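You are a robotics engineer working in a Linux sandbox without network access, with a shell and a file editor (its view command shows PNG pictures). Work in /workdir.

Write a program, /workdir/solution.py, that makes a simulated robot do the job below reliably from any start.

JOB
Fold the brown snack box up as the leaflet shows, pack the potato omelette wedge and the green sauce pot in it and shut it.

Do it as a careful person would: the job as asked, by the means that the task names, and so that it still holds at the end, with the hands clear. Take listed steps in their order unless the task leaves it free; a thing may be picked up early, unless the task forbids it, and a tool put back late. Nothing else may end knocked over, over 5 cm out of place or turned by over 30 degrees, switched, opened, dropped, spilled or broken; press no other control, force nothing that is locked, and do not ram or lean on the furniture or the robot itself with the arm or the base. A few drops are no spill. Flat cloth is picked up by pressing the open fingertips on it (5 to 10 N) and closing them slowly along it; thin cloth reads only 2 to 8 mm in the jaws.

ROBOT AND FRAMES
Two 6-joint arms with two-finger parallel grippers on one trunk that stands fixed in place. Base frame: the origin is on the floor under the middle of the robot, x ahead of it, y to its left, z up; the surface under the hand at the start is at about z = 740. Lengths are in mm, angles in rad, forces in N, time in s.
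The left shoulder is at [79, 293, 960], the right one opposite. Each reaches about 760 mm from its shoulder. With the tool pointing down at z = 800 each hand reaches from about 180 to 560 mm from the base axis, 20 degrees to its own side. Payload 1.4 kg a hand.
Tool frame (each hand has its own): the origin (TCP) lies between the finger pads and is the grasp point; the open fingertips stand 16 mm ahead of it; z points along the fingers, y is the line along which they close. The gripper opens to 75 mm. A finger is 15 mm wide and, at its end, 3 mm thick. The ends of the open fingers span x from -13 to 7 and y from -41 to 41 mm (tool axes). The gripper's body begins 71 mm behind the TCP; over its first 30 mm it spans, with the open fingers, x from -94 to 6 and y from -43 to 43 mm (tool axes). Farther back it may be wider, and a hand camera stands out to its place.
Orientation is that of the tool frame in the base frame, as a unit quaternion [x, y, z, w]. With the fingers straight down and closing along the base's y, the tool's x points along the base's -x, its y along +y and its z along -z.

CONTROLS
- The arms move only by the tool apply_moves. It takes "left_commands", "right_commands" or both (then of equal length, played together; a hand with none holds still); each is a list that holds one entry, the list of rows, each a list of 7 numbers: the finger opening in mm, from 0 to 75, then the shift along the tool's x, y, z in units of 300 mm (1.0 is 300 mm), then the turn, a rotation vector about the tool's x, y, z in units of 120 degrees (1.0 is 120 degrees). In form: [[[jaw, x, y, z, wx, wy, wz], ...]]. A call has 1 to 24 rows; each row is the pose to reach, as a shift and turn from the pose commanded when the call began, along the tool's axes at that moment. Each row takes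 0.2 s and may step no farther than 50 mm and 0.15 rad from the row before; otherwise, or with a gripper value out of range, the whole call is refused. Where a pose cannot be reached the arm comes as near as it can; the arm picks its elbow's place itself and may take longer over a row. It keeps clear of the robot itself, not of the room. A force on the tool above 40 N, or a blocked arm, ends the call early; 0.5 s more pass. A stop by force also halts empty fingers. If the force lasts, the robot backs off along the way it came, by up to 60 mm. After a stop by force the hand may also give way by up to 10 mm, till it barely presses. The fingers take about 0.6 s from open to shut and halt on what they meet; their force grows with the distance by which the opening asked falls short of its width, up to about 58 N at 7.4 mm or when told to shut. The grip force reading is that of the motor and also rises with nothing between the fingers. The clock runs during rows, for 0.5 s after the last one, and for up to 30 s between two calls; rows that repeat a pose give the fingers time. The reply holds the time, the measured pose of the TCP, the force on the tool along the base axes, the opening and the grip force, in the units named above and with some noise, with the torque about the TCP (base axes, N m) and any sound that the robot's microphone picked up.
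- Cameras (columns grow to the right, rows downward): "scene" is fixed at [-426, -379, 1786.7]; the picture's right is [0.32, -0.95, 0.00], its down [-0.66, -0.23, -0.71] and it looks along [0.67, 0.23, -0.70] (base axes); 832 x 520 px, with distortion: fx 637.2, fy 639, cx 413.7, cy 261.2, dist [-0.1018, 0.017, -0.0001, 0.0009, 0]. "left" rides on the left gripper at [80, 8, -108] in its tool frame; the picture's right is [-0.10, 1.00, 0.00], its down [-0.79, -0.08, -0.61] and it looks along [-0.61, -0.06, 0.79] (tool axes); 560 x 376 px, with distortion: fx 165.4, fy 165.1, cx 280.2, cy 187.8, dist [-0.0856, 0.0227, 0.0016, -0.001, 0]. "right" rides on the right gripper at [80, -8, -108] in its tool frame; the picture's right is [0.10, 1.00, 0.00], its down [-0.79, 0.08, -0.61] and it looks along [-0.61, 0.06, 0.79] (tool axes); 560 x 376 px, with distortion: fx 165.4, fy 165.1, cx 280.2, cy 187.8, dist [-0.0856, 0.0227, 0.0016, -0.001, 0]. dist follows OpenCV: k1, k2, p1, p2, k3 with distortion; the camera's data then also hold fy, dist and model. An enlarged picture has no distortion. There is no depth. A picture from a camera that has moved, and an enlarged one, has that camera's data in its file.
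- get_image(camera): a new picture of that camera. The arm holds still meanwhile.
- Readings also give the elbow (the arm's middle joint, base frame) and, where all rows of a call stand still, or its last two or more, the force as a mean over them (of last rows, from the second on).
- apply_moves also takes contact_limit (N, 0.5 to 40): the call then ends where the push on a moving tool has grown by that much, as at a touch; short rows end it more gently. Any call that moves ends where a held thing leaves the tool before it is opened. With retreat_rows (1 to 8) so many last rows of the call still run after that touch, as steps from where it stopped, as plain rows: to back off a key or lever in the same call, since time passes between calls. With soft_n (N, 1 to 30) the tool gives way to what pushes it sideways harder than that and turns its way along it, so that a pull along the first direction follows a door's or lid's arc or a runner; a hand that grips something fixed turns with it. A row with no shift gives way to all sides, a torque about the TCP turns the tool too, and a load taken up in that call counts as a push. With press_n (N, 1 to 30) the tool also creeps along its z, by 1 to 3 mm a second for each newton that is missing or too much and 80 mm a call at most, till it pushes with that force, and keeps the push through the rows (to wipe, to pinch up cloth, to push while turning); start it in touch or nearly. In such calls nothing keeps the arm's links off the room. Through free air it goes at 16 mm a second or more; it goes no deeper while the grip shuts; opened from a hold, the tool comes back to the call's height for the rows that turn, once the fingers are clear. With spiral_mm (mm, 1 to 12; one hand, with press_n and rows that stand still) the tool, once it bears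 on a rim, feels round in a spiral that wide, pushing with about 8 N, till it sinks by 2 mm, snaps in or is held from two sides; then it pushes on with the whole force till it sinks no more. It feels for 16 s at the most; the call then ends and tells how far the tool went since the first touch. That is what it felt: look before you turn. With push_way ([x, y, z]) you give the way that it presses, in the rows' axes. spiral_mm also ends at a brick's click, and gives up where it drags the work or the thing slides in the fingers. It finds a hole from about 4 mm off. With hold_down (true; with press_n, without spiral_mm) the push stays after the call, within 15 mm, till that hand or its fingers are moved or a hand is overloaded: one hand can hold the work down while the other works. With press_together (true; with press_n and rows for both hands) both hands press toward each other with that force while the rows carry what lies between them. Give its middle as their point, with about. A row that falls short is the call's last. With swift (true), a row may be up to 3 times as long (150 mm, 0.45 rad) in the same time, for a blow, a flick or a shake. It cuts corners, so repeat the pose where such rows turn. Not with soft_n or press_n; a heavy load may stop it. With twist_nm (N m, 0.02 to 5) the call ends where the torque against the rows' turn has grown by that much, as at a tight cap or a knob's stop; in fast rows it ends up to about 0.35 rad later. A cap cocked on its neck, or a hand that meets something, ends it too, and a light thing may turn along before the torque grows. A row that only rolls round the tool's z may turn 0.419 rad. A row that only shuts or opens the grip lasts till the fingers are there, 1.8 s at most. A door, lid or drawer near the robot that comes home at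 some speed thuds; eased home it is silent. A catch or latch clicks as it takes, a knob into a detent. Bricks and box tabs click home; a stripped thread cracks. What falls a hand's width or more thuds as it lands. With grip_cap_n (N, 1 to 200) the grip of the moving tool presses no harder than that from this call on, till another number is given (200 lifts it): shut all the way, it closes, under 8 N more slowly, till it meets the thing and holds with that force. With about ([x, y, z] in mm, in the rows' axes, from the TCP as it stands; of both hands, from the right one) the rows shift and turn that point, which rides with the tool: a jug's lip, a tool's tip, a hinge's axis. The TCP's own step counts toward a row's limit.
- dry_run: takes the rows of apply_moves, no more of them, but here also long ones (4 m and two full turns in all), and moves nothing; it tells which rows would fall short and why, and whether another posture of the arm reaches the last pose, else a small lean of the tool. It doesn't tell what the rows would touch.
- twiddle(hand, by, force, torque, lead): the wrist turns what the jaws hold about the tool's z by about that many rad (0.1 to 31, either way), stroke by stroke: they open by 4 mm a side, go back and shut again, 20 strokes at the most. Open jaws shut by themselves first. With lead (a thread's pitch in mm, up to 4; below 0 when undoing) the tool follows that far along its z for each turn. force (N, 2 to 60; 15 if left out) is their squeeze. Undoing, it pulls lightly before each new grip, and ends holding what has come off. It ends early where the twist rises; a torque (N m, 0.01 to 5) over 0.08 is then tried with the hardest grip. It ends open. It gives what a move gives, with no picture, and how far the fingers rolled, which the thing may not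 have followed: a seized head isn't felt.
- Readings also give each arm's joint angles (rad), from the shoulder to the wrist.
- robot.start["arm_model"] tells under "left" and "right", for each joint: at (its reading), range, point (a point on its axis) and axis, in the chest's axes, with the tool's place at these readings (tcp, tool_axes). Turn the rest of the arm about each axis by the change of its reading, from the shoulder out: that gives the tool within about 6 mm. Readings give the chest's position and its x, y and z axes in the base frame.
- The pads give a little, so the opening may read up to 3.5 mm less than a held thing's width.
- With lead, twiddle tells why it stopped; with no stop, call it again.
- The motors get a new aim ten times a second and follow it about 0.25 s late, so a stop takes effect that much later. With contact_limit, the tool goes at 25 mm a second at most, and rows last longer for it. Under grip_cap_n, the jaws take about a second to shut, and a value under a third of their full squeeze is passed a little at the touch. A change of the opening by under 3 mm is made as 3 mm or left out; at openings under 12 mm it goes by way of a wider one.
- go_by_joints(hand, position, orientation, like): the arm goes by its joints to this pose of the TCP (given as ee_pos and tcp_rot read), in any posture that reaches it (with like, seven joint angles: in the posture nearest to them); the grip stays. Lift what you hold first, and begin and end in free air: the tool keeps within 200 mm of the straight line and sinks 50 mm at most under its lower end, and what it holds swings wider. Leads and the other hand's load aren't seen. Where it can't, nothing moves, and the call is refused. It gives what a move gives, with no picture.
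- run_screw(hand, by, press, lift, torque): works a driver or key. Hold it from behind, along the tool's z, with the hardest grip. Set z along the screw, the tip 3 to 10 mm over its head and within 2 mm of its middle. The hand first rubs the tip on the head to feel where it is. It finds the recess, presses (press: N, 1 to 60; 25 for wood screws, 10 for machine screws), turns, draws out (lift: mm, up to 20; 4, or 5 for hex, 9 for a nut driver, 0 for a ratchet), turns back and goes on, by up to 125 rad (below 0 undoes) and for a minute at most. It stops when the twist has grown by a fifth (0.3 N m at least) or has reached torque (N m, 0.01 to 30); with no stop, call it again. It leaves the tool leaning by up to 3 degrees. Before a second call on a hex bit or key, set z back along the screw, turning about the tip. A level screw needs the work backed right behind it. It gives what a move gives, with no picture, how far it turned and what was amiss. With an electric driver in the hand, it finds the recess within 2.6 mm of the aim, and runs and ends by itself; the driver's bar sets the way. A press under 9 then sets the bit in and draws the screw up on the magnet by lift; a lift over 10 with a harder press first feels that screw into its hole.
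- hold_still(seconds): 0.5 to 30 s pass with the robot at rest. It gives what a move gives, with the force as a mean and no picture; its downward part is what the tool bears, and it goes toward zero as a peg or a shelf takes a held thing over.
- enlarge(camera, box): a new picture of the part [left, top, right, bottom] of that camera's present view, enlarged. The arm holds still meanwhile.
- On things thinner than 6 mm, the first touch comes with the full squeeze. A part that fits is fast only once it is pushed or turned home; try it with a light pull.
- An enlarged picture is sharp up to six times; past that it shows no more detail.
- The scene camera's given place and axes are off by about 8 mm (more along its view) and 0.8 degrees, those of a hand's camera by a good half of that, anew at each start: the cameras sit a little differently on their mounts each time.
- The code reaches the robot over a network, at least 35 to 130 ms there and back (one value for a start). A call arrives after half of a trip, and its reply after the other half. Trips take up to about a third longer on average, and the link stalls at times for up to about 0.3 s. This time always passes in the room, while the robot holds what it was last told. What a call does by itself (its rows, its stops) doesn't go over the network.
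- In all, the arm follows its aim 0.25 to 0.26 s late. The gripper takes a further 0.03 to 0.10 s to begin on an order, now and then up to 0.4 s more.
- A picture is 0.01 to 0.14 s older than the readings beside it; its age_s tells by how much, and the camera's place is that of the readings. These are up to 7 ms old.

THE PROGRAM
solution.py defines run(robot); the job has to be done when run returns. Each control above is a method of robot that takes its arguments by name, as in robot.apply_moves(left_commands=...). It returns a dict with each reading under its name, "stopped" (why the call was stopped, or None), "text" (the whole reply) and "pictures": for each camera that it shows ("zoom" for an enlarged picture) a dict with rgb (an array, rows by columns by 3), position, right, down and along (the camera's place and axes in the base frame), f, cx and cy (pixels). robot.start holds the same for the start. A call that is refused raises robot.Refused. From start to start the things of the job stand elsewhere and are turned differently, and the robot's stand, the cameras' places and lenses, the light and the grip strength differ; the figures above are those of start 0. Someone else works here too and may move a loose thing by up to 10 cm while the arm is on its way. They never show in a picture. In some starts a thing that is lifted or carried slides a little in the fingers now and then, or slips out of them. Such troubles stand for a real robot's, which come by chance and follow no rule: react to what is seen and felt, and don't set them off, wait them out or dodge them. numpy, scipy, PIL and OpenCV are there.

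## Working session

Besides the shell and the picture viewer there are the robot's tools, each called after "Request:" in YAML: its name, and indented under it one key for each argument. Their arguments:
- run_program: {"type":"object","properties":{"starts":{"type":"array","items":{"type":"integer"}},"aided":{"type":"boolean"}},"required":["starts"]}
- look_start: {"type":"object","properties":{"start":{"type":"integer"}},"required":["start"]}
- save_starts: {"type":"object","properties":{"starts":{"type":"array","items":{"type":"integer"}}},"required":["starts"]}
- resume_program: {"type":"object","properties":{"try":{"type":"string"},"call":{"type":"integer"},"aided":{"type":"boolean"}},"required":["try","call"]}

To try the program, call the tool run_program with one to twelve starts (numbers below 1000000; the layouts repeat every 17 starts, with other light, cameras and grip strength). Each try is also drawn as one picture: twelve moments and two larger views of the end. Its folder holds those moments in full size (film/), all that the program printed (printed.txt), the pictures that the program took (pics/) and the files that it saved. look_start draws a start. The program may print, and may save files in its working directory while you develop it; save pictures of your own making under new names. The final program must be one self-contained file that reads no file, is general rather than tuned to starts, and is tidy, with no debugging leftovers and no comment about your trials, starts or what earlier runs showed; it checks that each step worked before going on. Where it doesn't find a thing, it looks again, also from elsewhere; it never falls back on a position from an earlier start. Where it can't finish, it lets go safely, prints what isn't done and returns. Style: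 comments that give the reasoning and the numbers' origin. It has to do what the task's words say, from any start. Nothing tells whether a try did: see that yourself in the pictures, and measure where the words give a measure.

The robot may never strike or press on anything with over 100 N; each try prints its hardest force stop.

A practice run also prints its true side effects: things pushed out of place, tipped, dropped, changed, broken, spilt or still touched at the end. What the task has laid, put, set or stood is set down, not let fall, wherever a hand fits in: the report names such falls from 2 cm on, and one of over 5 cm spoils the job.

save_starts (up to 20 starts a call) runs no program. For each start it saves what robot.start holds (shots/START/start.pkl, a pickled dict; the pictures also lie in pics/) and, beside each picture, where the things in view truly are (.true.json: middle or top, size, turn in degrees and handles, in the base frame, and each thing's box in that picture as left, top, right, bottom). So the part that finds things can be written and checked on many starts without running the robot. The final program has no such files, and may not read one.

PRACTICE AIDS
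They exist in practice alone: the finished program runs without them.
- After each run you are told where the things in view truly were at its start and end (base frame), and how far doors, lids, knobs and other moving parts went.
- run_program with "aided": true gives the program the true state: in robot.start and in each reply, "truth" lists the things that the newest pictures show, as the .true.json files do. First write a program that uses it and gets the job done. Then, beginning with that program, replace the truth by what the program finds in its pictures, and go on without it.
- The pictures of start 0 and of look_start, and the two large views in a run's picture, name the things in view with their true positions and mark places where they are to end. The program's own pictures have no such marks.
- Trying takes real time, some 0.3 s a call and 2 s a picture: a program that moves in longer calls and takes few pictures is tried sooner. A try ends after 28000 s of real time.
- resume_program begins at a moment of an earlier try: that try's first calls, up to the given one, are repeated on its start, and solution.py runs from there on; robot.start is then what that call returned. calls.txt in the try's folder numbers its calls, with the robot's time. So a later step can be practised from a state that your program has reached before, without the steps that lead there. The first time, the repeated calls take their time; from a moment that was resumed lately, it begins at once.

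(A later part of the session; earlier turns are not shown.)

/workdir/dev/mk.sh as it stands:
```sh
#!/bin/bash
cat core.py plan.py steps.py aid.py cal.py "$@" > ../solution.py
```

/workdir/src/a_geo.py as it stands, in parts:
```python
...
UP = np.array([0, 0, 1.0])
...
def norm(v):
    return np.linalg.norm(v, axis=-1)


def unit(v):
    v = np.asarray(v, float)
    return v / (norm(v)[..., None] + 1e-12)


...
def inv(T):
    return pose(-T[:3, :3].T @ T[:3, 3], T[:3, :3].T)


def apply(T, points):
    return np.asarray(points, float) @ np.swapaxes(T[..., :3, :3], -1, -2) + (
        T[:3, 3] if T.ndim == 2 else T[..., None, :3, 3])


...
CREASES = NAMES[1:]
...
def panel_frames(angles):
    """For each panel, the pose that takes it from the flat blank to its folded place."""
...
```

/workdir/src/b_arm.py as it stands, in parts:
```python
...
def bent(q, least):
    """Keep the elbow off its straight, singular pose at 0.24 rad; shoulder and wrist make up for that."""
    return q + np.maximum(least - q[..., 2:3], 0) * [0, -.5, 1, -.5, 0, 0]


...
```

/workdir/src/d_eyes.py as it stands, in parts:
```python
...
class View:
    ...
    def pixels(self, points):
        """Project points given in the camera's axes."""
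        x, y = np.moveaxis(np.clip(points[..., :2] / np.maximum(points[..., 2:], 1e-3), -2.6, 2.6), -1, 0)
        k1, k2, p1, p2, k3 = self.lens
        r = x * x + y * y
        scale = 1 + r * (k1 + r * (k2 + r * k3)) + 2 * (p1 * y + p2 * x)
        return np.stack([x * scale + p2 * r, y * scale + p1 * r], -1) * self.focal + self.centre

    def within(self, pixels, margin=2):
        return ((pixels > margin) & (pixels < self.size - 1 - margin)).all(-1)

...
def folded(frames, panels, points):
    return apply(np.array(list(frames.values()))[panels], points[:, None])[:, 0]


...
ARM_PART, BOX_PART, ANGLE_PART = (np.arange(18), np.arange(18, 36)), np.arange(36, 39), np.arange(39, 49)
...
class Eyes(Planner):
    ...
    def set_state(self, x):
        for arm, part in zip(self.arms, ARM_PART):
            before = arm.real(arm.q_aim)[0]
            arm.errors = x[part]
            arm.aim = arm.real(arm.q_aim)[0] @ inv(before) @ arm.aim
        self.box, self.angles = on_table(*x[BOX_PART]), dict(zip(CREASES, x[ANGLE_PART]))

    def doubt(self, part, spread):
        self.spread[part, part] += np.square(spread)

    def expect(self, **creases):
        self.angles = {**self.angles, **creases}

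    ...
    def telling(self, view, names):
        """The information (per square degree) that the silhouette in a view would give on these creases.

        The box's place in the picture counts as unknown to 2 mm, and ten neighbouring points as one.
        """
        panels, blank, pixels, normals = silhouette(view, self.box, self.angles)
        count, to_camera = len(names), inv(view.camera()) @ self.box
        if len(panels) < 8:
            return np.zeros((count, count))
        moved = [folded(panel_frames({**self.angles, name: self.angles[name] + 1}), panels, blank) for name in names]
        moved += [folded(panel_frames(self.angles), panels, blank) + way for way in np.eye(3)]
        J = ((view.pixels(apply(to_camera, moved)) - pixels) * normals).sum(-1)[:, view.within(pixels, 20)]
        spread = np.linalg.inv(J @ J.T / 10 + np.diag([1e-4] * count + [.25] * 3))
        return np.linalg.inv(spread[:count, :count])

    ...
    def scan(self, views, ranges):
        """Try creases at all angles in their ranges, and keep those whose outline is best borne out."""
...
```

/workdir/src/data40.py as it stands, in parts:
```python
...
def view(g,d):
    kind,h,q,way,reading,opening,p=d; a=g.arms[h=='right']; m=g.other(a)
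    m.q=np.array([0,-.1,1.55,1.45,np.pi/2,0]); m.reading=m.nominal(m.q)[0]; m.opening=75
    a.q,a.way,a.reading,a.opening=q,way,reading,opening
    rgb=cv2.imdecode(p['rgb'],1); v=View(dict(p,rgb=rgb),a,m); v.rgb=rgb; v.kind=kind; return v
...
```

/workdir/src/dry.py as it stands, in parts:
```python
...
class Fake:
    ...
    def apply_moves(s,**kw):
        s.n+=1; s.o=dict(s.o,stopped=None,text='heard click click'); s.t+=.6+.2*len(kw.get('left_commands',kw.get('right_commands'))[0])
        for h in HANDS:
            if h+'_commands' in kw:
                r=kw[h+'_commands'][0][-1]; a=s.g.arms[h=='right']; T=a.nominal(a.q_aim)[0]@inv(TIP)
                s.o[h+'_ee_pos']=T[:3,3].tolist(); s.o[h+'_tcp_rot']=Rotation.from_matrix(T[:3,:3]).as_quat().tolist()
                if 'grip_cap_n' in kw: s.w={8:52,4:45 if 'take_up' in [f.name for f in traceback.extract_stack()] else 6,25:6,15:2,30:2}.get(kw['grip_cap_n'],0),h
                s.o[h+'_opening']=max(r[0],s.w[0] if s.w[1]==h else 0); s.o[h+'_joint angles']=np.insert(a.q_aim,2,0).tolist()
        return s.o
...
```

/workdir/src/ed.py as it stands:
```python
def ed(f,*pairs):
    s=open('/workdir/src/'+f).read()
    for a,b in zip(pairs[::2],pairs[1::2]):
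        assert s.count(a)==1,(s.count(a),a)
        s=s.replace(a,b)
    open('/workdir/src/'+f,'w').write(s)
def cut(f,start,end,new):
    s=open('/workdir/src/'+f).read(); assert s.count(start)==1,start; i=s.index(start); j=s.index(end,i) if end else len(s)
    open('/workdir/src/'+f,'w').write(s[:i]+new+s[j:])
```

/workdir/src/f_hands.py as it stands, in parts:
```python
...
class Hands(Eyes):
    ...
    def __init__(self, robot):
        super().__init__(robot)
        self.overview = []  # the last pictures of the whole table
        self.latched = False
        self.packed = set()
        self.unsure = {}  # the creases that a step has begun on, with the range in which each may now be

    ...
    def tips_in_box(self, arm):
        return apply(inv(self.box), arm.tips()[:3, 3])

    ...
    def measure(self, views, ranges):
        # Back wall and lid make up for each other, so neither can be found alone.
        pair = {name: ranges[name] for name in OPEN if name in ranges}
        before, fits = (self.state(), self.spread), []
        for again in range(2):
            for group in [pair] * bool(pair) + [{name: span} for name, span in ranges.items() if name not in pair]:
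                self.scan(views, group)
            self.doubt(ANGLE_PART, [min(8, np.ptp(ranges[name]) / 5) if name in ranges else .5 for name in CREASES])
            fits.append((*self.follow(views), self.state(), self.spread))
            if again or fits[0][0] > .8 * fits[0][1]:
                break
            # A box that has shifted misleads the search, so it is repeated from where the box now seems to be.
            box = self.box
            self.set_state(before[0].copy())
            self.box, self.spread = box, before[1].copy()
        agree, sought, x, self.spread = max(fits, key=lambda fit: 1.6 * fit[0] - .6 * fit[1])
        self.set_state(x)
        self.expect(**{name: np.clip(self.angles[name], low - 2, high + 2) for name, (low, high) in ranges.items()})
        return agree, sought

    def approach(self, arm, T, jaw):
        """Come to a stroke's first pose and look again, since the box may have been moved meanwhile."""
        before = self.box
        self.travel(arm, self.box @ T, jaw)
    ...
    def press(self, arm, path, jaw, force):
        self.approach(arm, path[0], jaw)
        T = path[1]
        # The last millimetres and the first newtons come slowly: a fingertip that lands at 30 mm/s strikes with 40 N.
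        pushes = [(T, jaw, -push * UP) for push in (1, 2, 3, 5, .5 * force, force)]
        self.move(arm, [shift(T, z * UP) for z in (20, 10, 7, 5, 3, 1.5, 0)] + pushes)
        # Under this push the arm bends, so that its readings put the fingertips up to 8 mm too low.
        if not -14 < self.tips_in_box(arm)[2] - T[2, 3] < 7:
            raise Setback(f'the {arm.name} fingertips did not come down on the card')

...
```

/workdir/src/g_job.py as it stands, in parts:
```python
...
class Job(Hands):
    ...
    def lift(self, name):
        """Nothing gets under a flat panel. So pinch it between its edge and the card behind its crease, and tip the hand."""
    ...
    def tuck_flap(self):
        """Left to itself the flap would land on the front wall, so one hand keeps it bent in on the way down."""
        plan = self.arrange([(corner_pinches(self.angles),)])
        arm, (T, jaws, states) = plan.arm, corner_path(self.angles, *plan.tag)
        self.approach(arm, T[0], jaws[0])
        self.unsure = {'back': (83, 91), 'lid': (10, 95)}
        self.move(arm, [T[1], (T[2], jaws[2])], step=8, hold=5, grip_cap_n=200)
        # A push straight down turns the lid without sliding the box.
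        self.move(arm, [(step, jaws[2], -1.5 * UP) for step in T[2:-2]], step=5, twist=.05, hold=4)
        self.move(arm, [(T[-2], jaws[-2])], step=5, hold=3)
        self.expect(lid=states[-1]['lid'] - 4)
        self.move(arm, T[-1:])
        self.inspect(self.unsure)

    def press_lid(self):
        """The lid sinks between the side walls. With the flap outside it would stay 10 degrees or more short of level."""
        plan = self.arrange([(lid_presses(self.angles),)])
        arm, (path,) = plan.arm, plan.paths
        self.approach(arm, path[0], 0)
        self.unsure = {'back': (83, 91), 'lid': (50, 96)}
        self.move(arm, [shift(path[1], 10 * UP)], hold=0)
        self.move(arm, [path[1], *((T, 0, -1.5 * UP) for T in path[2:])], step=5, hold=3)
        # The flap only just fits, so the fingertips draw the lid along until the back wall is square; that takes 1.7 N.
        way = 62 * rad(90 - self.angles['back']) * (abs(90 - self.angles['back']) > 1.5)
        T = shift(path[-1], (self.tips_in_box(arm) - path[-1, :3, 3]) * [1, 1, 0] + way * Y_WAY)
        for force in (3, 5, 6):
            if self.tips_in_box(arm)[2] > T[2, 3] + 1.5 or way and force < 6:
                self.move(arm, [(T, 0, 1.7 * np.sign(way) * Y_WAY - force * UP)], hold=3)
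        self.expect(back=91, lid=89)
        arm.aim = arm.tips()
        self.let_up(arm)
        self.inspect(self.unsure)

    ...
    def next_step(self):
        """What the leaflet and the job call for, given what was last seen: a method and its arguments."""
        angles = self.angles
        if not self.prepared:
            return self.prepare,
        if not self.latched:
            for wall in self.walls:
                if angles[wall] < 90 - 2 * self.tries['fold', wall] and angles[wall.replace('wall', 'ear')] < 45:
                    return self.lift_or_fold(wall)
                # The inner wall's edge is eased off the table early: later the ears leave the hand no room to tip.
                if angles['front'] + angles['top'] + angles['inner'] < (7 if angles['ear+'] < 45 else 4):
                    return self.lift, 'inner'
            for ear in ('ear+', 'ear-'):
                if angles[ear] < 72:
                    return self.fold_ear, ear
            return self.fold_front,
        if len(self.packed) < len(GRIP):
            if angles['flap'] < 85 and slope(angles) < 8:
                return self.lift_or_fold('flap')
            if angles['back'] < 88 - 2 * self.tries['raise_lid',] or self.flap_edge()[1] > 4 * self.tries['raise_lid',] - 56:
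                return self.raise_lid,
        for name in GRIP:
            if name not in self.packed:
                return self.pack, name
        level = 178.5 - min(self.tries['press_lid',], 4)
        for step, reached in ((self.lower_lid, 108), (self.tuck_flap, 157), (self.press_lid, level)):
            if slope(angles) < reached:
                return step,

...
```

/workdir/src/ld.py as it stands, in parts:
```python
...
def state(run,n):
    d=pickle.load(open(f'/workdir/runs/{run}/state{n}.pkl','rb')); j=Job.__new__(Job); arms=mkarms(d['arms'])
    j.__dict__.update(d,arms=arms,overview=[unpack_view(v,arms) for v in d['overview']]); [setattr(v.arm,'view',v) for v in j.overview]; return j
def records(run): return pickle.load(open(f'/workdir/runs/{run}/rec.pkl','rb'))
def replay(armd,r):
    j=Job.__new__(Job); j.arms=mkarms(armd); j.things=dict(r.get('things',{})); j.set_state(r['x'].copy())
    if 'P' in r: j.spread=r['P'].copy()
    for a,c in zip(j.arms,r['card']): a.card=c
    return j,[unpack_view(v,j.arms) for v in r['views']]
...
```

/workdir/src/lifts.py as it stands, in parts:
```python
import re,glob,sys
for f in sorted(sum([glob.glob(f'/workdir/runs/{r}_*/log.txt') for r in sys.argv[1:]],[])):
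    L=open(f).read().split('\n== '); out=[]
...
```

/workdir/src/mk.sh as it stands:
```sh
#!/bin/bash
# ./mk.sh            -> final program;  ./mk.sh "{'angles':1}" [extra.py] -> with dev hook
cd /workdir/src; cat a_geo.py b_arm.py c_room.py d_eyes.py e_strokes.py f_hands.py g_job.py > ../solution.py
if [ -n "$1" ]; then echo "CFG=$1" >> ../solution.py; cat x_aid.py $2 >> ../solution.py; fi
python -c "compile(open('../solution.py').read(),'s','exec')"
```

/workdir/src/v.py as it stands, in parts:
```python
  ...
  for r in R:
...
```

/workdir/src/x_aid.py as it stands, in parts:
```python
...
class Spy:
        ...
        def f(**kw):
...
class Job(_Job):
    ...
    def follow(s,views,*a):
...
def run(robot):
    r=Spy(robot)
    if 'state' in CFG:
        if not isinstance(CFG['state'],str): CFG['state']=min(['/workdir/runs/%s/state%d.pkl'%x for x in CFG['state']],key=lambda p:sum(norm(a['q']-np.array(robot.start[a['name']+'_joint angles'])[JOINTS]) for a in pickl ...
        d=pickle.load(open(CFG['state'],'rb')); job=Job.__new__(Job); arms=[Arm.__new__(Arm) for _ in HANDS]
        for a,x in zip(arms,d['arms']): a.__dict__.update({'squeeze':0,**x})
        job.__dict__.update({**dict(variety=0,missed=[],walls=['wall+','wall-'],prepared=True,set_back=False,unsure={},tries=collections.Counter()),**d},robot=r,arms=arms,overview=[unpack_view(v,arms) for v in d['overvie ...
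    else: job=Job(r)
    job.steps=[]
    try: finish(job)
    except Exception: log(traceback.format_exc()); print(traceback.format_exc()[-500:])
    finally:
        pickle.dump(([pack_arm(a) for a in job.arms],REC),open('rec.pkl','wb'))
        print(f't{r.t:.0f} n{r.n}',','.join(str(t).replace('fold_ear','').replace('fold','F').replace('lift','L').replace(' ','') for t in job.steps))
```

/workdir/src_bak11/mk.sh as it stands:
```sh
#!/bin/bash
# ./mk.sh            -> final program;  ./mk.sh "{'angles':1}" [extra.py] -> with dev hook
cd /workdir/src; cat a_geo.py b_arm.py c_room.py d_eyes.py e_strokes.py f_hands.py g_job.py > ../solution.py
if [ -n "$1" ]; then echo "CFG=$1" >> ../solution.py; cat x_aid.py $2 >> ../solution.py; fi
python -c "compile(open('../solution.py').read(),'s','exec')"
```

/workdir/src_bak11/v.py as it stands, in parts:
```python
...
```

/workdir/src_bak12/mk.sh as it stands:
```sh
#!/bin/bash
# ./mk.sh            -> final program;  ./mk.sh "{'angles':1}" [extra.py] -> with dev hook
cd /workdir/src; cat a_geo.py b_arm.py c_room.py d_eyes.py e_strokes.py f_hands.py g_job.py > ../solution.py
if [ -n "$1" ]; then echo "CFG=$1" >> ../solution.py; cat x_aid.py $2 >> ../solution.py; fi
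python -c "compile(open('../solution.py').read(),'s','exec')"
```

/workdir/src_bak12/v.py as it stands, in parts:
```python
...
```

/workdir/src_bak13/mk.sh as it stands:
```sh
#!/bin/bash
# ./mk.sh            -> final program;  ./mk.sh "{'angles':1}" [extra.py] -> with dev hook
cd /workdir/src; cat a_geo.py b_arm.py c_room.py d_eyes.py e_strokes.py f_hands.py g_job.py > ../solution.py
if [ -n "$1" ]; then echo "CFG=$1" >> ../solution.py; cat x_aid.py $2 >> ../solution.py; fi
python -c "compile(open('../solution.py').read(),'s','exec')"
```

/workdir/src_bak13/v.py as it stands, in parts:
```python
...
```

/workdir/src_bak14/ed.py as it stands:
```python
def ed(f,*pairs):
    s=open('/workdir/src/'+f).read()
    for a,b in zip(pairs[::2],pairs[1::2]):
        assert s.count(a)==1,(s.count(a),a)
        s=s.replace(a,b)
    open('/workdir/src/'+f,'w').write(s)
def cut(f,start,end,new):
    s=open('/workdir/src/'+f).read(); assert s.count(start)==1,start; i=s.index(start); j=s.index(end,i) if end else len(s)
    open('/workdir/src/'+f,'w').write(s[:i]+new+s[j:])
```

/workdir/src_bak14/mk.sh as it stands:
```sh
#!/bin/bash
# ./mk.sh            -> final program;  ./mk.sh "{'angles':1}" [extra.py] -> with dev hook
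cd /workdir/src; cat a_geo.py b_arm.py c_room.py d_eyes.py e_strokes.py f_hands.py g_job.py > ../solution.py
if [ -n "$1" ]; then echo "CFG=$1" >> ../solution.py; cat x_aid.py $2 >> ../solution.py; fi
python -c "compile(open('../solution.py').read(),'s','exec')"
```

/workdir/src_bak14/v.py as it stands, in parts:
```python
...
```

View /workdir/v.png

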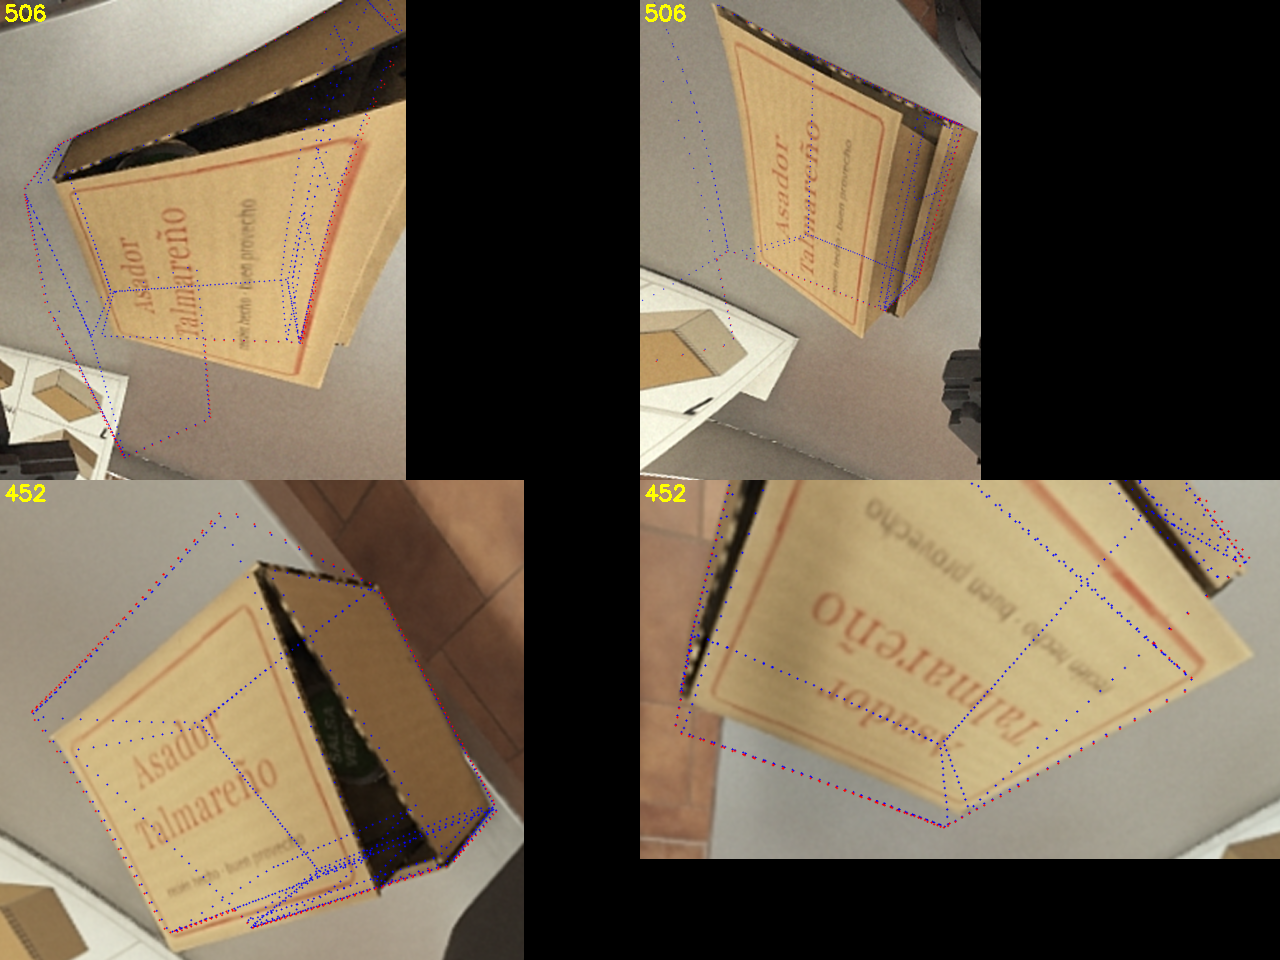

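```bash
cd /workdir/src; python - <<'E'
from ed import *
cut('f_hands.py',"        before, fits = (self.state(), self.spread), []\n        for again","        agree, sought, x, self.spread = max(fits, key=lambda fit: 1.6",
"""        before, fits = (self.state(), self.spread), []
        for attempt in range(3):
            # A box that has shifted misleads the search. So a poor fit is repeated from where the box is found
            # with the angles that were expected, and from where the last fit put it.
            box = self.box
            self.set_state(before[0].copy())
            self.spread = before[1].copy()
            if attempt == 1:
                self.follow(views, 4)
                box = self.box
                self.set_state(before[0].copy())
                self.spread = before[1].copy()
            self.box = box
            for group in [pair] * bool(pair) + [{name: span} for name, span in ranges.items() if name not in pair]:
                self.scan(views, group)
            self.doubt(ANGLE_PART, [min(8, np.ptp(ranges[name]) / 5) if name in ranges else .5 for name in CREASES])
            fits.append((*self.follow(views), self.state(), self.spread))
            if fits[-1][0] > .8 * fits[-1][1]:
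                break
""")
E
grep -n -A26 'def measure' f_hands.py | tail -8
cat > ev.py <<'E'
from ld import *
for run in sorted(sum([glob.glob(f'/workdir/runs/{r}_*') for r in sys.argv[1:]],[])):
    run=run.split('/')[-1]; armd,R=records(run); best={}
    for r in R:
        if r.get('ranges') and len(r['views'])<3 and (r['n'] not in best or r['r'][0]*1.6-r['r'][1]*.6>best[r['n']]['r'][0]*1.6-best[r['n']]['r'][1]*.6): best[r['n']]=r
    for r in best.values():
        if r['r'][0]>.8*r['r'][1] or 'lid' not in r['ranges']: continue
        j,V=replay(armd,{**r,'x':r['after']}); old={n:j.angles[n]-r['A'][n] for n in r['ranges'] if n in r['A']}
        j,V=replay(armd,r); t=time.time(); q=j.measure(V,r['ranges'])
        e=max(abs(j.angles[n]-r['A'][n]) for n in old)
        if max(e,*map(abs,old.values()))>5.5 or q[0]<.55*q[1]: print(run[-2:],r['n'],r['step'],'%d/%d'%tuple(r['r']),'>%d/%d'%tuple(q),*[f"{n}{r['A'][n]:.0f}:{e:+.0f}>{j.angles[n]-r['A'][n]:+.0f}" for n,e in old.items()],'%.0fs'%(time.time()-t),flush=True)
E
export OMP_NUM_THREADS=1; (timeout 560 python ev.py 062 > /tmp/e1 2>&1 &) ; timeout 560 python ev.py 063 067 > /tmp/e2 2>&1; sleep 5; cat /tmp/e1 /tmp/e2
```

```text
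131-            fits.append((*self.follow(views), self.state(), self.spread))
132-            if fits[-1][0] > .8 * fits[-1][1]:
133-                break
134-        agree, sought, x, self.spread = max(fits, key=lambda fit: 1.6 * fit[0] - .6 * fit[1])
135-        self.set_state(x)
136-        self.expect(**{name: np.clip(self.angles[name], low - 2, high + 2) for name, (low, high) in ranges.items()})
137-        return agree, sought
138-
18 345 raise_lid 206/371 >212/302 back34:+7>+2 lid40:+15>-2 flap99:+29>+0 16s
19 452 tuck_flap 145/401 >352/394 back91:-14>-2 lid72:+16>+2 3s
24 383 raise_lid 171/341 >171/341 back59:+13>+13 lid9:-19>-19 flap96:+7>+7 17s
26 400 tuck_flap 284/430 >283/430 back91:-3>-3 lid74:+12>+12 5s
26 414 press_lid 387/529 >389/528 back91:+3>+3 lid93:-7>-7 4s
49 381 tuck_flap 247/313 >243/296 back90:+11>-3 lid75:-12>+1 3s
49 395 press_lid 287/420 >298/413 back91:+5>-2 lid93:-9>-2 4s
51 371 raise_lid 296/401 >295/401 back15:-4>-4 lid5:+6>+6 flap95:-3>-3 5s
57 314 raise_lid 176/348 >176/348 back58:+9>+9 lid12:-14>-14 flap96:+7>+7 17s
57 405 lower_lid 380/500 >378/502 back91:-1>-2 lid24:+11>+11 flap104:+0>+0 14s
68 506 tuck_flap 154/392 >410/465 back90:-7>+0 lid72:-42>+0 2s
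72 465 lower_lid 372/469 >382/467 back91:-2>-3 lid23:+3>+14 flap104:-1>+6 10s
```

```bash
cd /workdir/src
python v.py 063_start57 405; python - <<'E'
import cv2
a=cv2.imread('/workdir/v.png')[:480]; cv2.imwrite('/workdir/v2.png',a)
E
python v.py 067_start72 465; python - <<'E'
import cv2,numpy as np
a=cv2.imread('/workdir/v.png')[:480]; cv2.imwrite('/workdir/v.png',np.vstack([cv2.imread('/workdir/v2.png'),a]))
E
../lg 063_start57 405 420 150 | grep -v let_
```

```text
 405 see ['back', 'lid', 'flap'] 2 364/496 [395.1 -62.2 -23.3] [401 -66 -24] {'lid': '35/24'} 
 405 see ['back', 'lid', 'flap'] 2 380/500 [394.8 -62.6 -23.7] [401 -66 -24] {'lid': '35/24'} 
== 405 t982 tuck_flap | wall+=92 wall-=89 ear+=91 ear-=91 front=93 top=88 inner=92 back=90 lid=35 flap=105
 plan left room 19 cpu 0 z[0.3 -0 -1 ]x[-1 -0 -0.3]
 407 see [] 1 212/258 [394.7 -62.3 -24 ] [401 -66 -24] {'lid': '35/24'} 
 408 tuck_flap l [-0 3 138] err [-0 2 3] jaw 25 | back=90 lid=26 flap=138 [409 -51 -24]
 409 tuck_flap l [-1 33 78] err [-1 1 2] jaw 24 | back=91 lid=69 flap=150 [410 -49 -24]
 410 tuck_flap l [-2 40 86] err [-2 1 -3] jaw 50 | back=90 flap=123 [410 -50 -23]
 411 tuck_flap l [-13 67 119] err [-1 -1 -2] jaw 50 | flap=103 [410 -50 -23]
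 415 see ['back', 'lid'] 2 211/366 [401.8 -48.7 -23.8] [410 -50 -23] {'back': '83/90', 'lid': '77/69'} 
 415 see ['back', 'lid'] 2 315/356 [402.5 -47.7 -23.6] [410 -50 -23] 
== 415 t1013 press_lid | wall+=92 wall-=90 ear+=91 ear-=91 front=93 top=88 inner=92 back=91 lid=68 flap=105
 plan right room 20 cpu 0 z[0 0 -1]x[-1 0 0]
 418 see [] 1 214/219 [402.8 -45.7 -23.9] [410 -50 -23] 
 419 press_lid r [-1 25 107] err [-1 2 1] jaw 0 | [410 -50 -23]
 420 press_lid r [-1 30 61] err [-1 1 1] jaw 0 | lid=89 [410 -50 -23]
```

View /workdir/v.png

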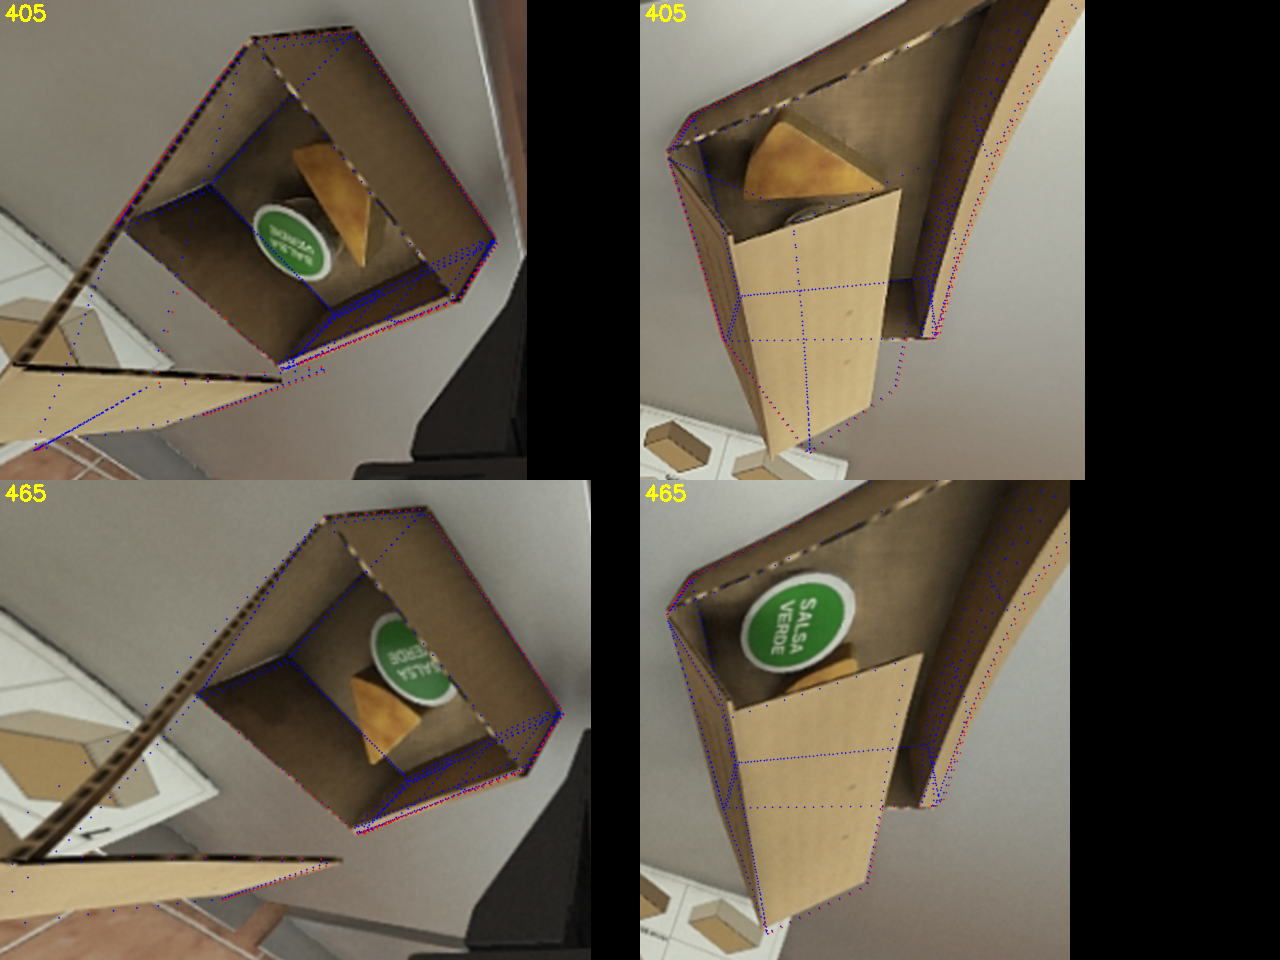

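```bash
cd /workdir/src; python - <<'E'
from ed import *
cut('d_eyes.py',"        moved = [folded(panel_frames({**self.angles, name: self.angles[name] + 1})","        spread = np.linalg.inv(J @ J.T / 10",
"""        frames = panel_frames(self.angles)
        P, above_it = (apply(to_camera, folded(frames, panels, blank + z * UP)) for z in (0, 1))
        # Edge-on, a panel shows only its dark flutes; and near points jump too far in the picture to be traced.
        use = view.within(pixels, 20) & (norm(P) > 165) & (abs(((above_it - P) * unit(P)).sum(1)) > .25)
        moved = [folded(panel_frames({**self.angles, name: self.angles[name] + 1}), panels, blank) for name in names]
        moved += [folded(frames, panels, blank) + way for way in np.eye(3)]
        J = ((view.pixels(apply(to_camera, moved)) - pixels) * normals).sum(-1)[:, use]
""")
ed('f_hands.py',"for push in (1, 2, 3, 5, .5 * force, force)]","for push in (1, 2, 3, *np.linspace(4.5, force, 6))]",
"""        self.latched = False
        self.packed""","""        self.latched = self.pressed_home = False  # the front wall's tabs, and the lid
        self.packed""")
ed('g_job.py',"""        self.expect(back=91, lid=89)
        arm.aim""","""        self.pressed_home = self.tips_in_box(arm)[2] < T[2, 3] + 6
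        self.expect(back=91, lid=89)
        arm.aim""",
"""        level = 178.5 - min(self.tries['press_lid',], 4)
""","""        # The lid counts as shut only if the fingertips have felt it level and the pictures show it so.
        level = 178.5 - min(self.tries['press_lid',], 4) if self.pressed_home else np.inf
""",
"""        self.unsure = {'back': (83, 91), 'lid': (10, 95)}
""","""        self.unsure, self.pressed_home = {'back': (83, 91), 'lid': (10, 95)}, False
""")
ed('x_aid.py',"dict(variety=0,","dict(pressed_home=False,variety=0,")
ed('dry.py',"""                s.o[h+'_opening']=""","""                s.o[h+'_gripper_force']=3; s.o[h+'_opening']=""",
"{8:52,4:45 if 'take_up' in [f.name for f in traceback.extract_stack()] else 6,","{7.5:52 if r[0]>55 else 46,4:6,")
E
export OMP_NUM_THREADS=1; (V=1 python dry.py 0 > /tmp/d1 2>&1 &); V=1 python dry.py 9 > /tmp/d2 2>&1; sleep 10; head -30 /tmp/d1 | cut -c1-330;  head -30 /tmp/d2 | cut -c1-330
```

```text
  view ['wall+'] 1 [1.02]
  view ['wall+', 'ear+'] 2 [0.54, 0.83]
  view ['inner'] 1 [1.0]
  view ['wall-'] 1 [0.87]
  view ['wall-', 'ear-'] 2 [0.62, 0.81]
  view ['wall+', 'ear+'] 2 [0.6, 2.7]
  view ['wall-', 'ear-'] 2 [0.69, 2.17]
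  view ['front'] 2 [0.69]
  view ['flap'] 1 [1.48]
  view ['flap'] 2 [1.03]
  view ['back', 'lid', 'flap'] 2 [1.47, 2.2, 1.17]
  view ['back', 'lid', 'flap'] 2 [1.13, 1.67, 1.46]
  view ['back', 'lid', 'flap'] 2 [1.41, 2.1, 1.0]
  view ['back', 'lid', 'flap'] 2 [0.47, 0.63, 0.98]
  view ['back', 'lid'] 2 [0.49, 0.64]
  view ['back', 'lid'] 2 [1.14, 1.26]
0 OK [400. -16. -41.] calls 270 pics 74 sim 755 cpu 27 
    (1s) pot:L15 Pp[580,232] liftl+:R15 foldl+:R18 lifter:L14 t D[394,-63,-32] liftl-:R15 foldl-:L16 earr+:L17 earr-:L17 t D[319,-63,-32] front:L8 t D[394,-63,-20] liftap:R15 foldap:R20 t D[369,-33,-20] raise_lid:L8 pot:L28 wedge:R50 Pw[472,136] wedge:L15 lower_lid:L26 tuck_flap:L42 press_lid:R24
  view ['wall+'] 1 [1.02]
  view ['wall+', 'ear+'] 2 [0.58, 0.64]
  view ['inner'] 1 [1.0]
  view ['wall-'] 1 [0.87]
  view ['wall-', 'ear-'] 2 [0.62, 0.8]
  view ['wall+', 'ear+'] 2 [0.59, 2.85]
  view ['wall-', 'ear-'] 2 [0.85, 2.18]
  view ['front'] 2 [0.69]
  view ['flap'] 1 [1.48]
  view ['flap'] 2 [1.02]
  view ['back', 'lid', 'flap'] 2 [1.46, 2.19, 1.15]
  view ['back', 'lid', 'flap'] 2 [1.2, 1.93, 1.32]
  view ['back', 'lid', 'flap'] 2 [1.42, 2.06, 0.95]
  view ['back', 'lid', 'flap'] 2 [0.48, 0.64, 0.98]
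  view ['back', 'lid'] 2 [0.48, 0.64]
  view ['back', 'lid'] 2 [0.8, 1.18]
9 OK [ 355. -132.  -10.] calls 254 pics 71 sim 709 cpu 31 
    (1s) liftl+:R15 foldl+:R14 lifter:R14 t D[394,-63,-32] liftl-:R15 foldl-:L16 earr+:L17 earr-:L17 pot:L0 Pp[508,220] t D[319,-63,-32] front:L8 t D[394,-63,-20] liftap:R15 foldap:R19 t D[344,-3,-20] raise_lid:L8 pot:L0 wedge:R36 lower_lid:L12 tuck_flap:L56 press_lid:L24
```

```bash
cd /workdir/src; ./mk.sh "{}"
```

```text
(no output)
```

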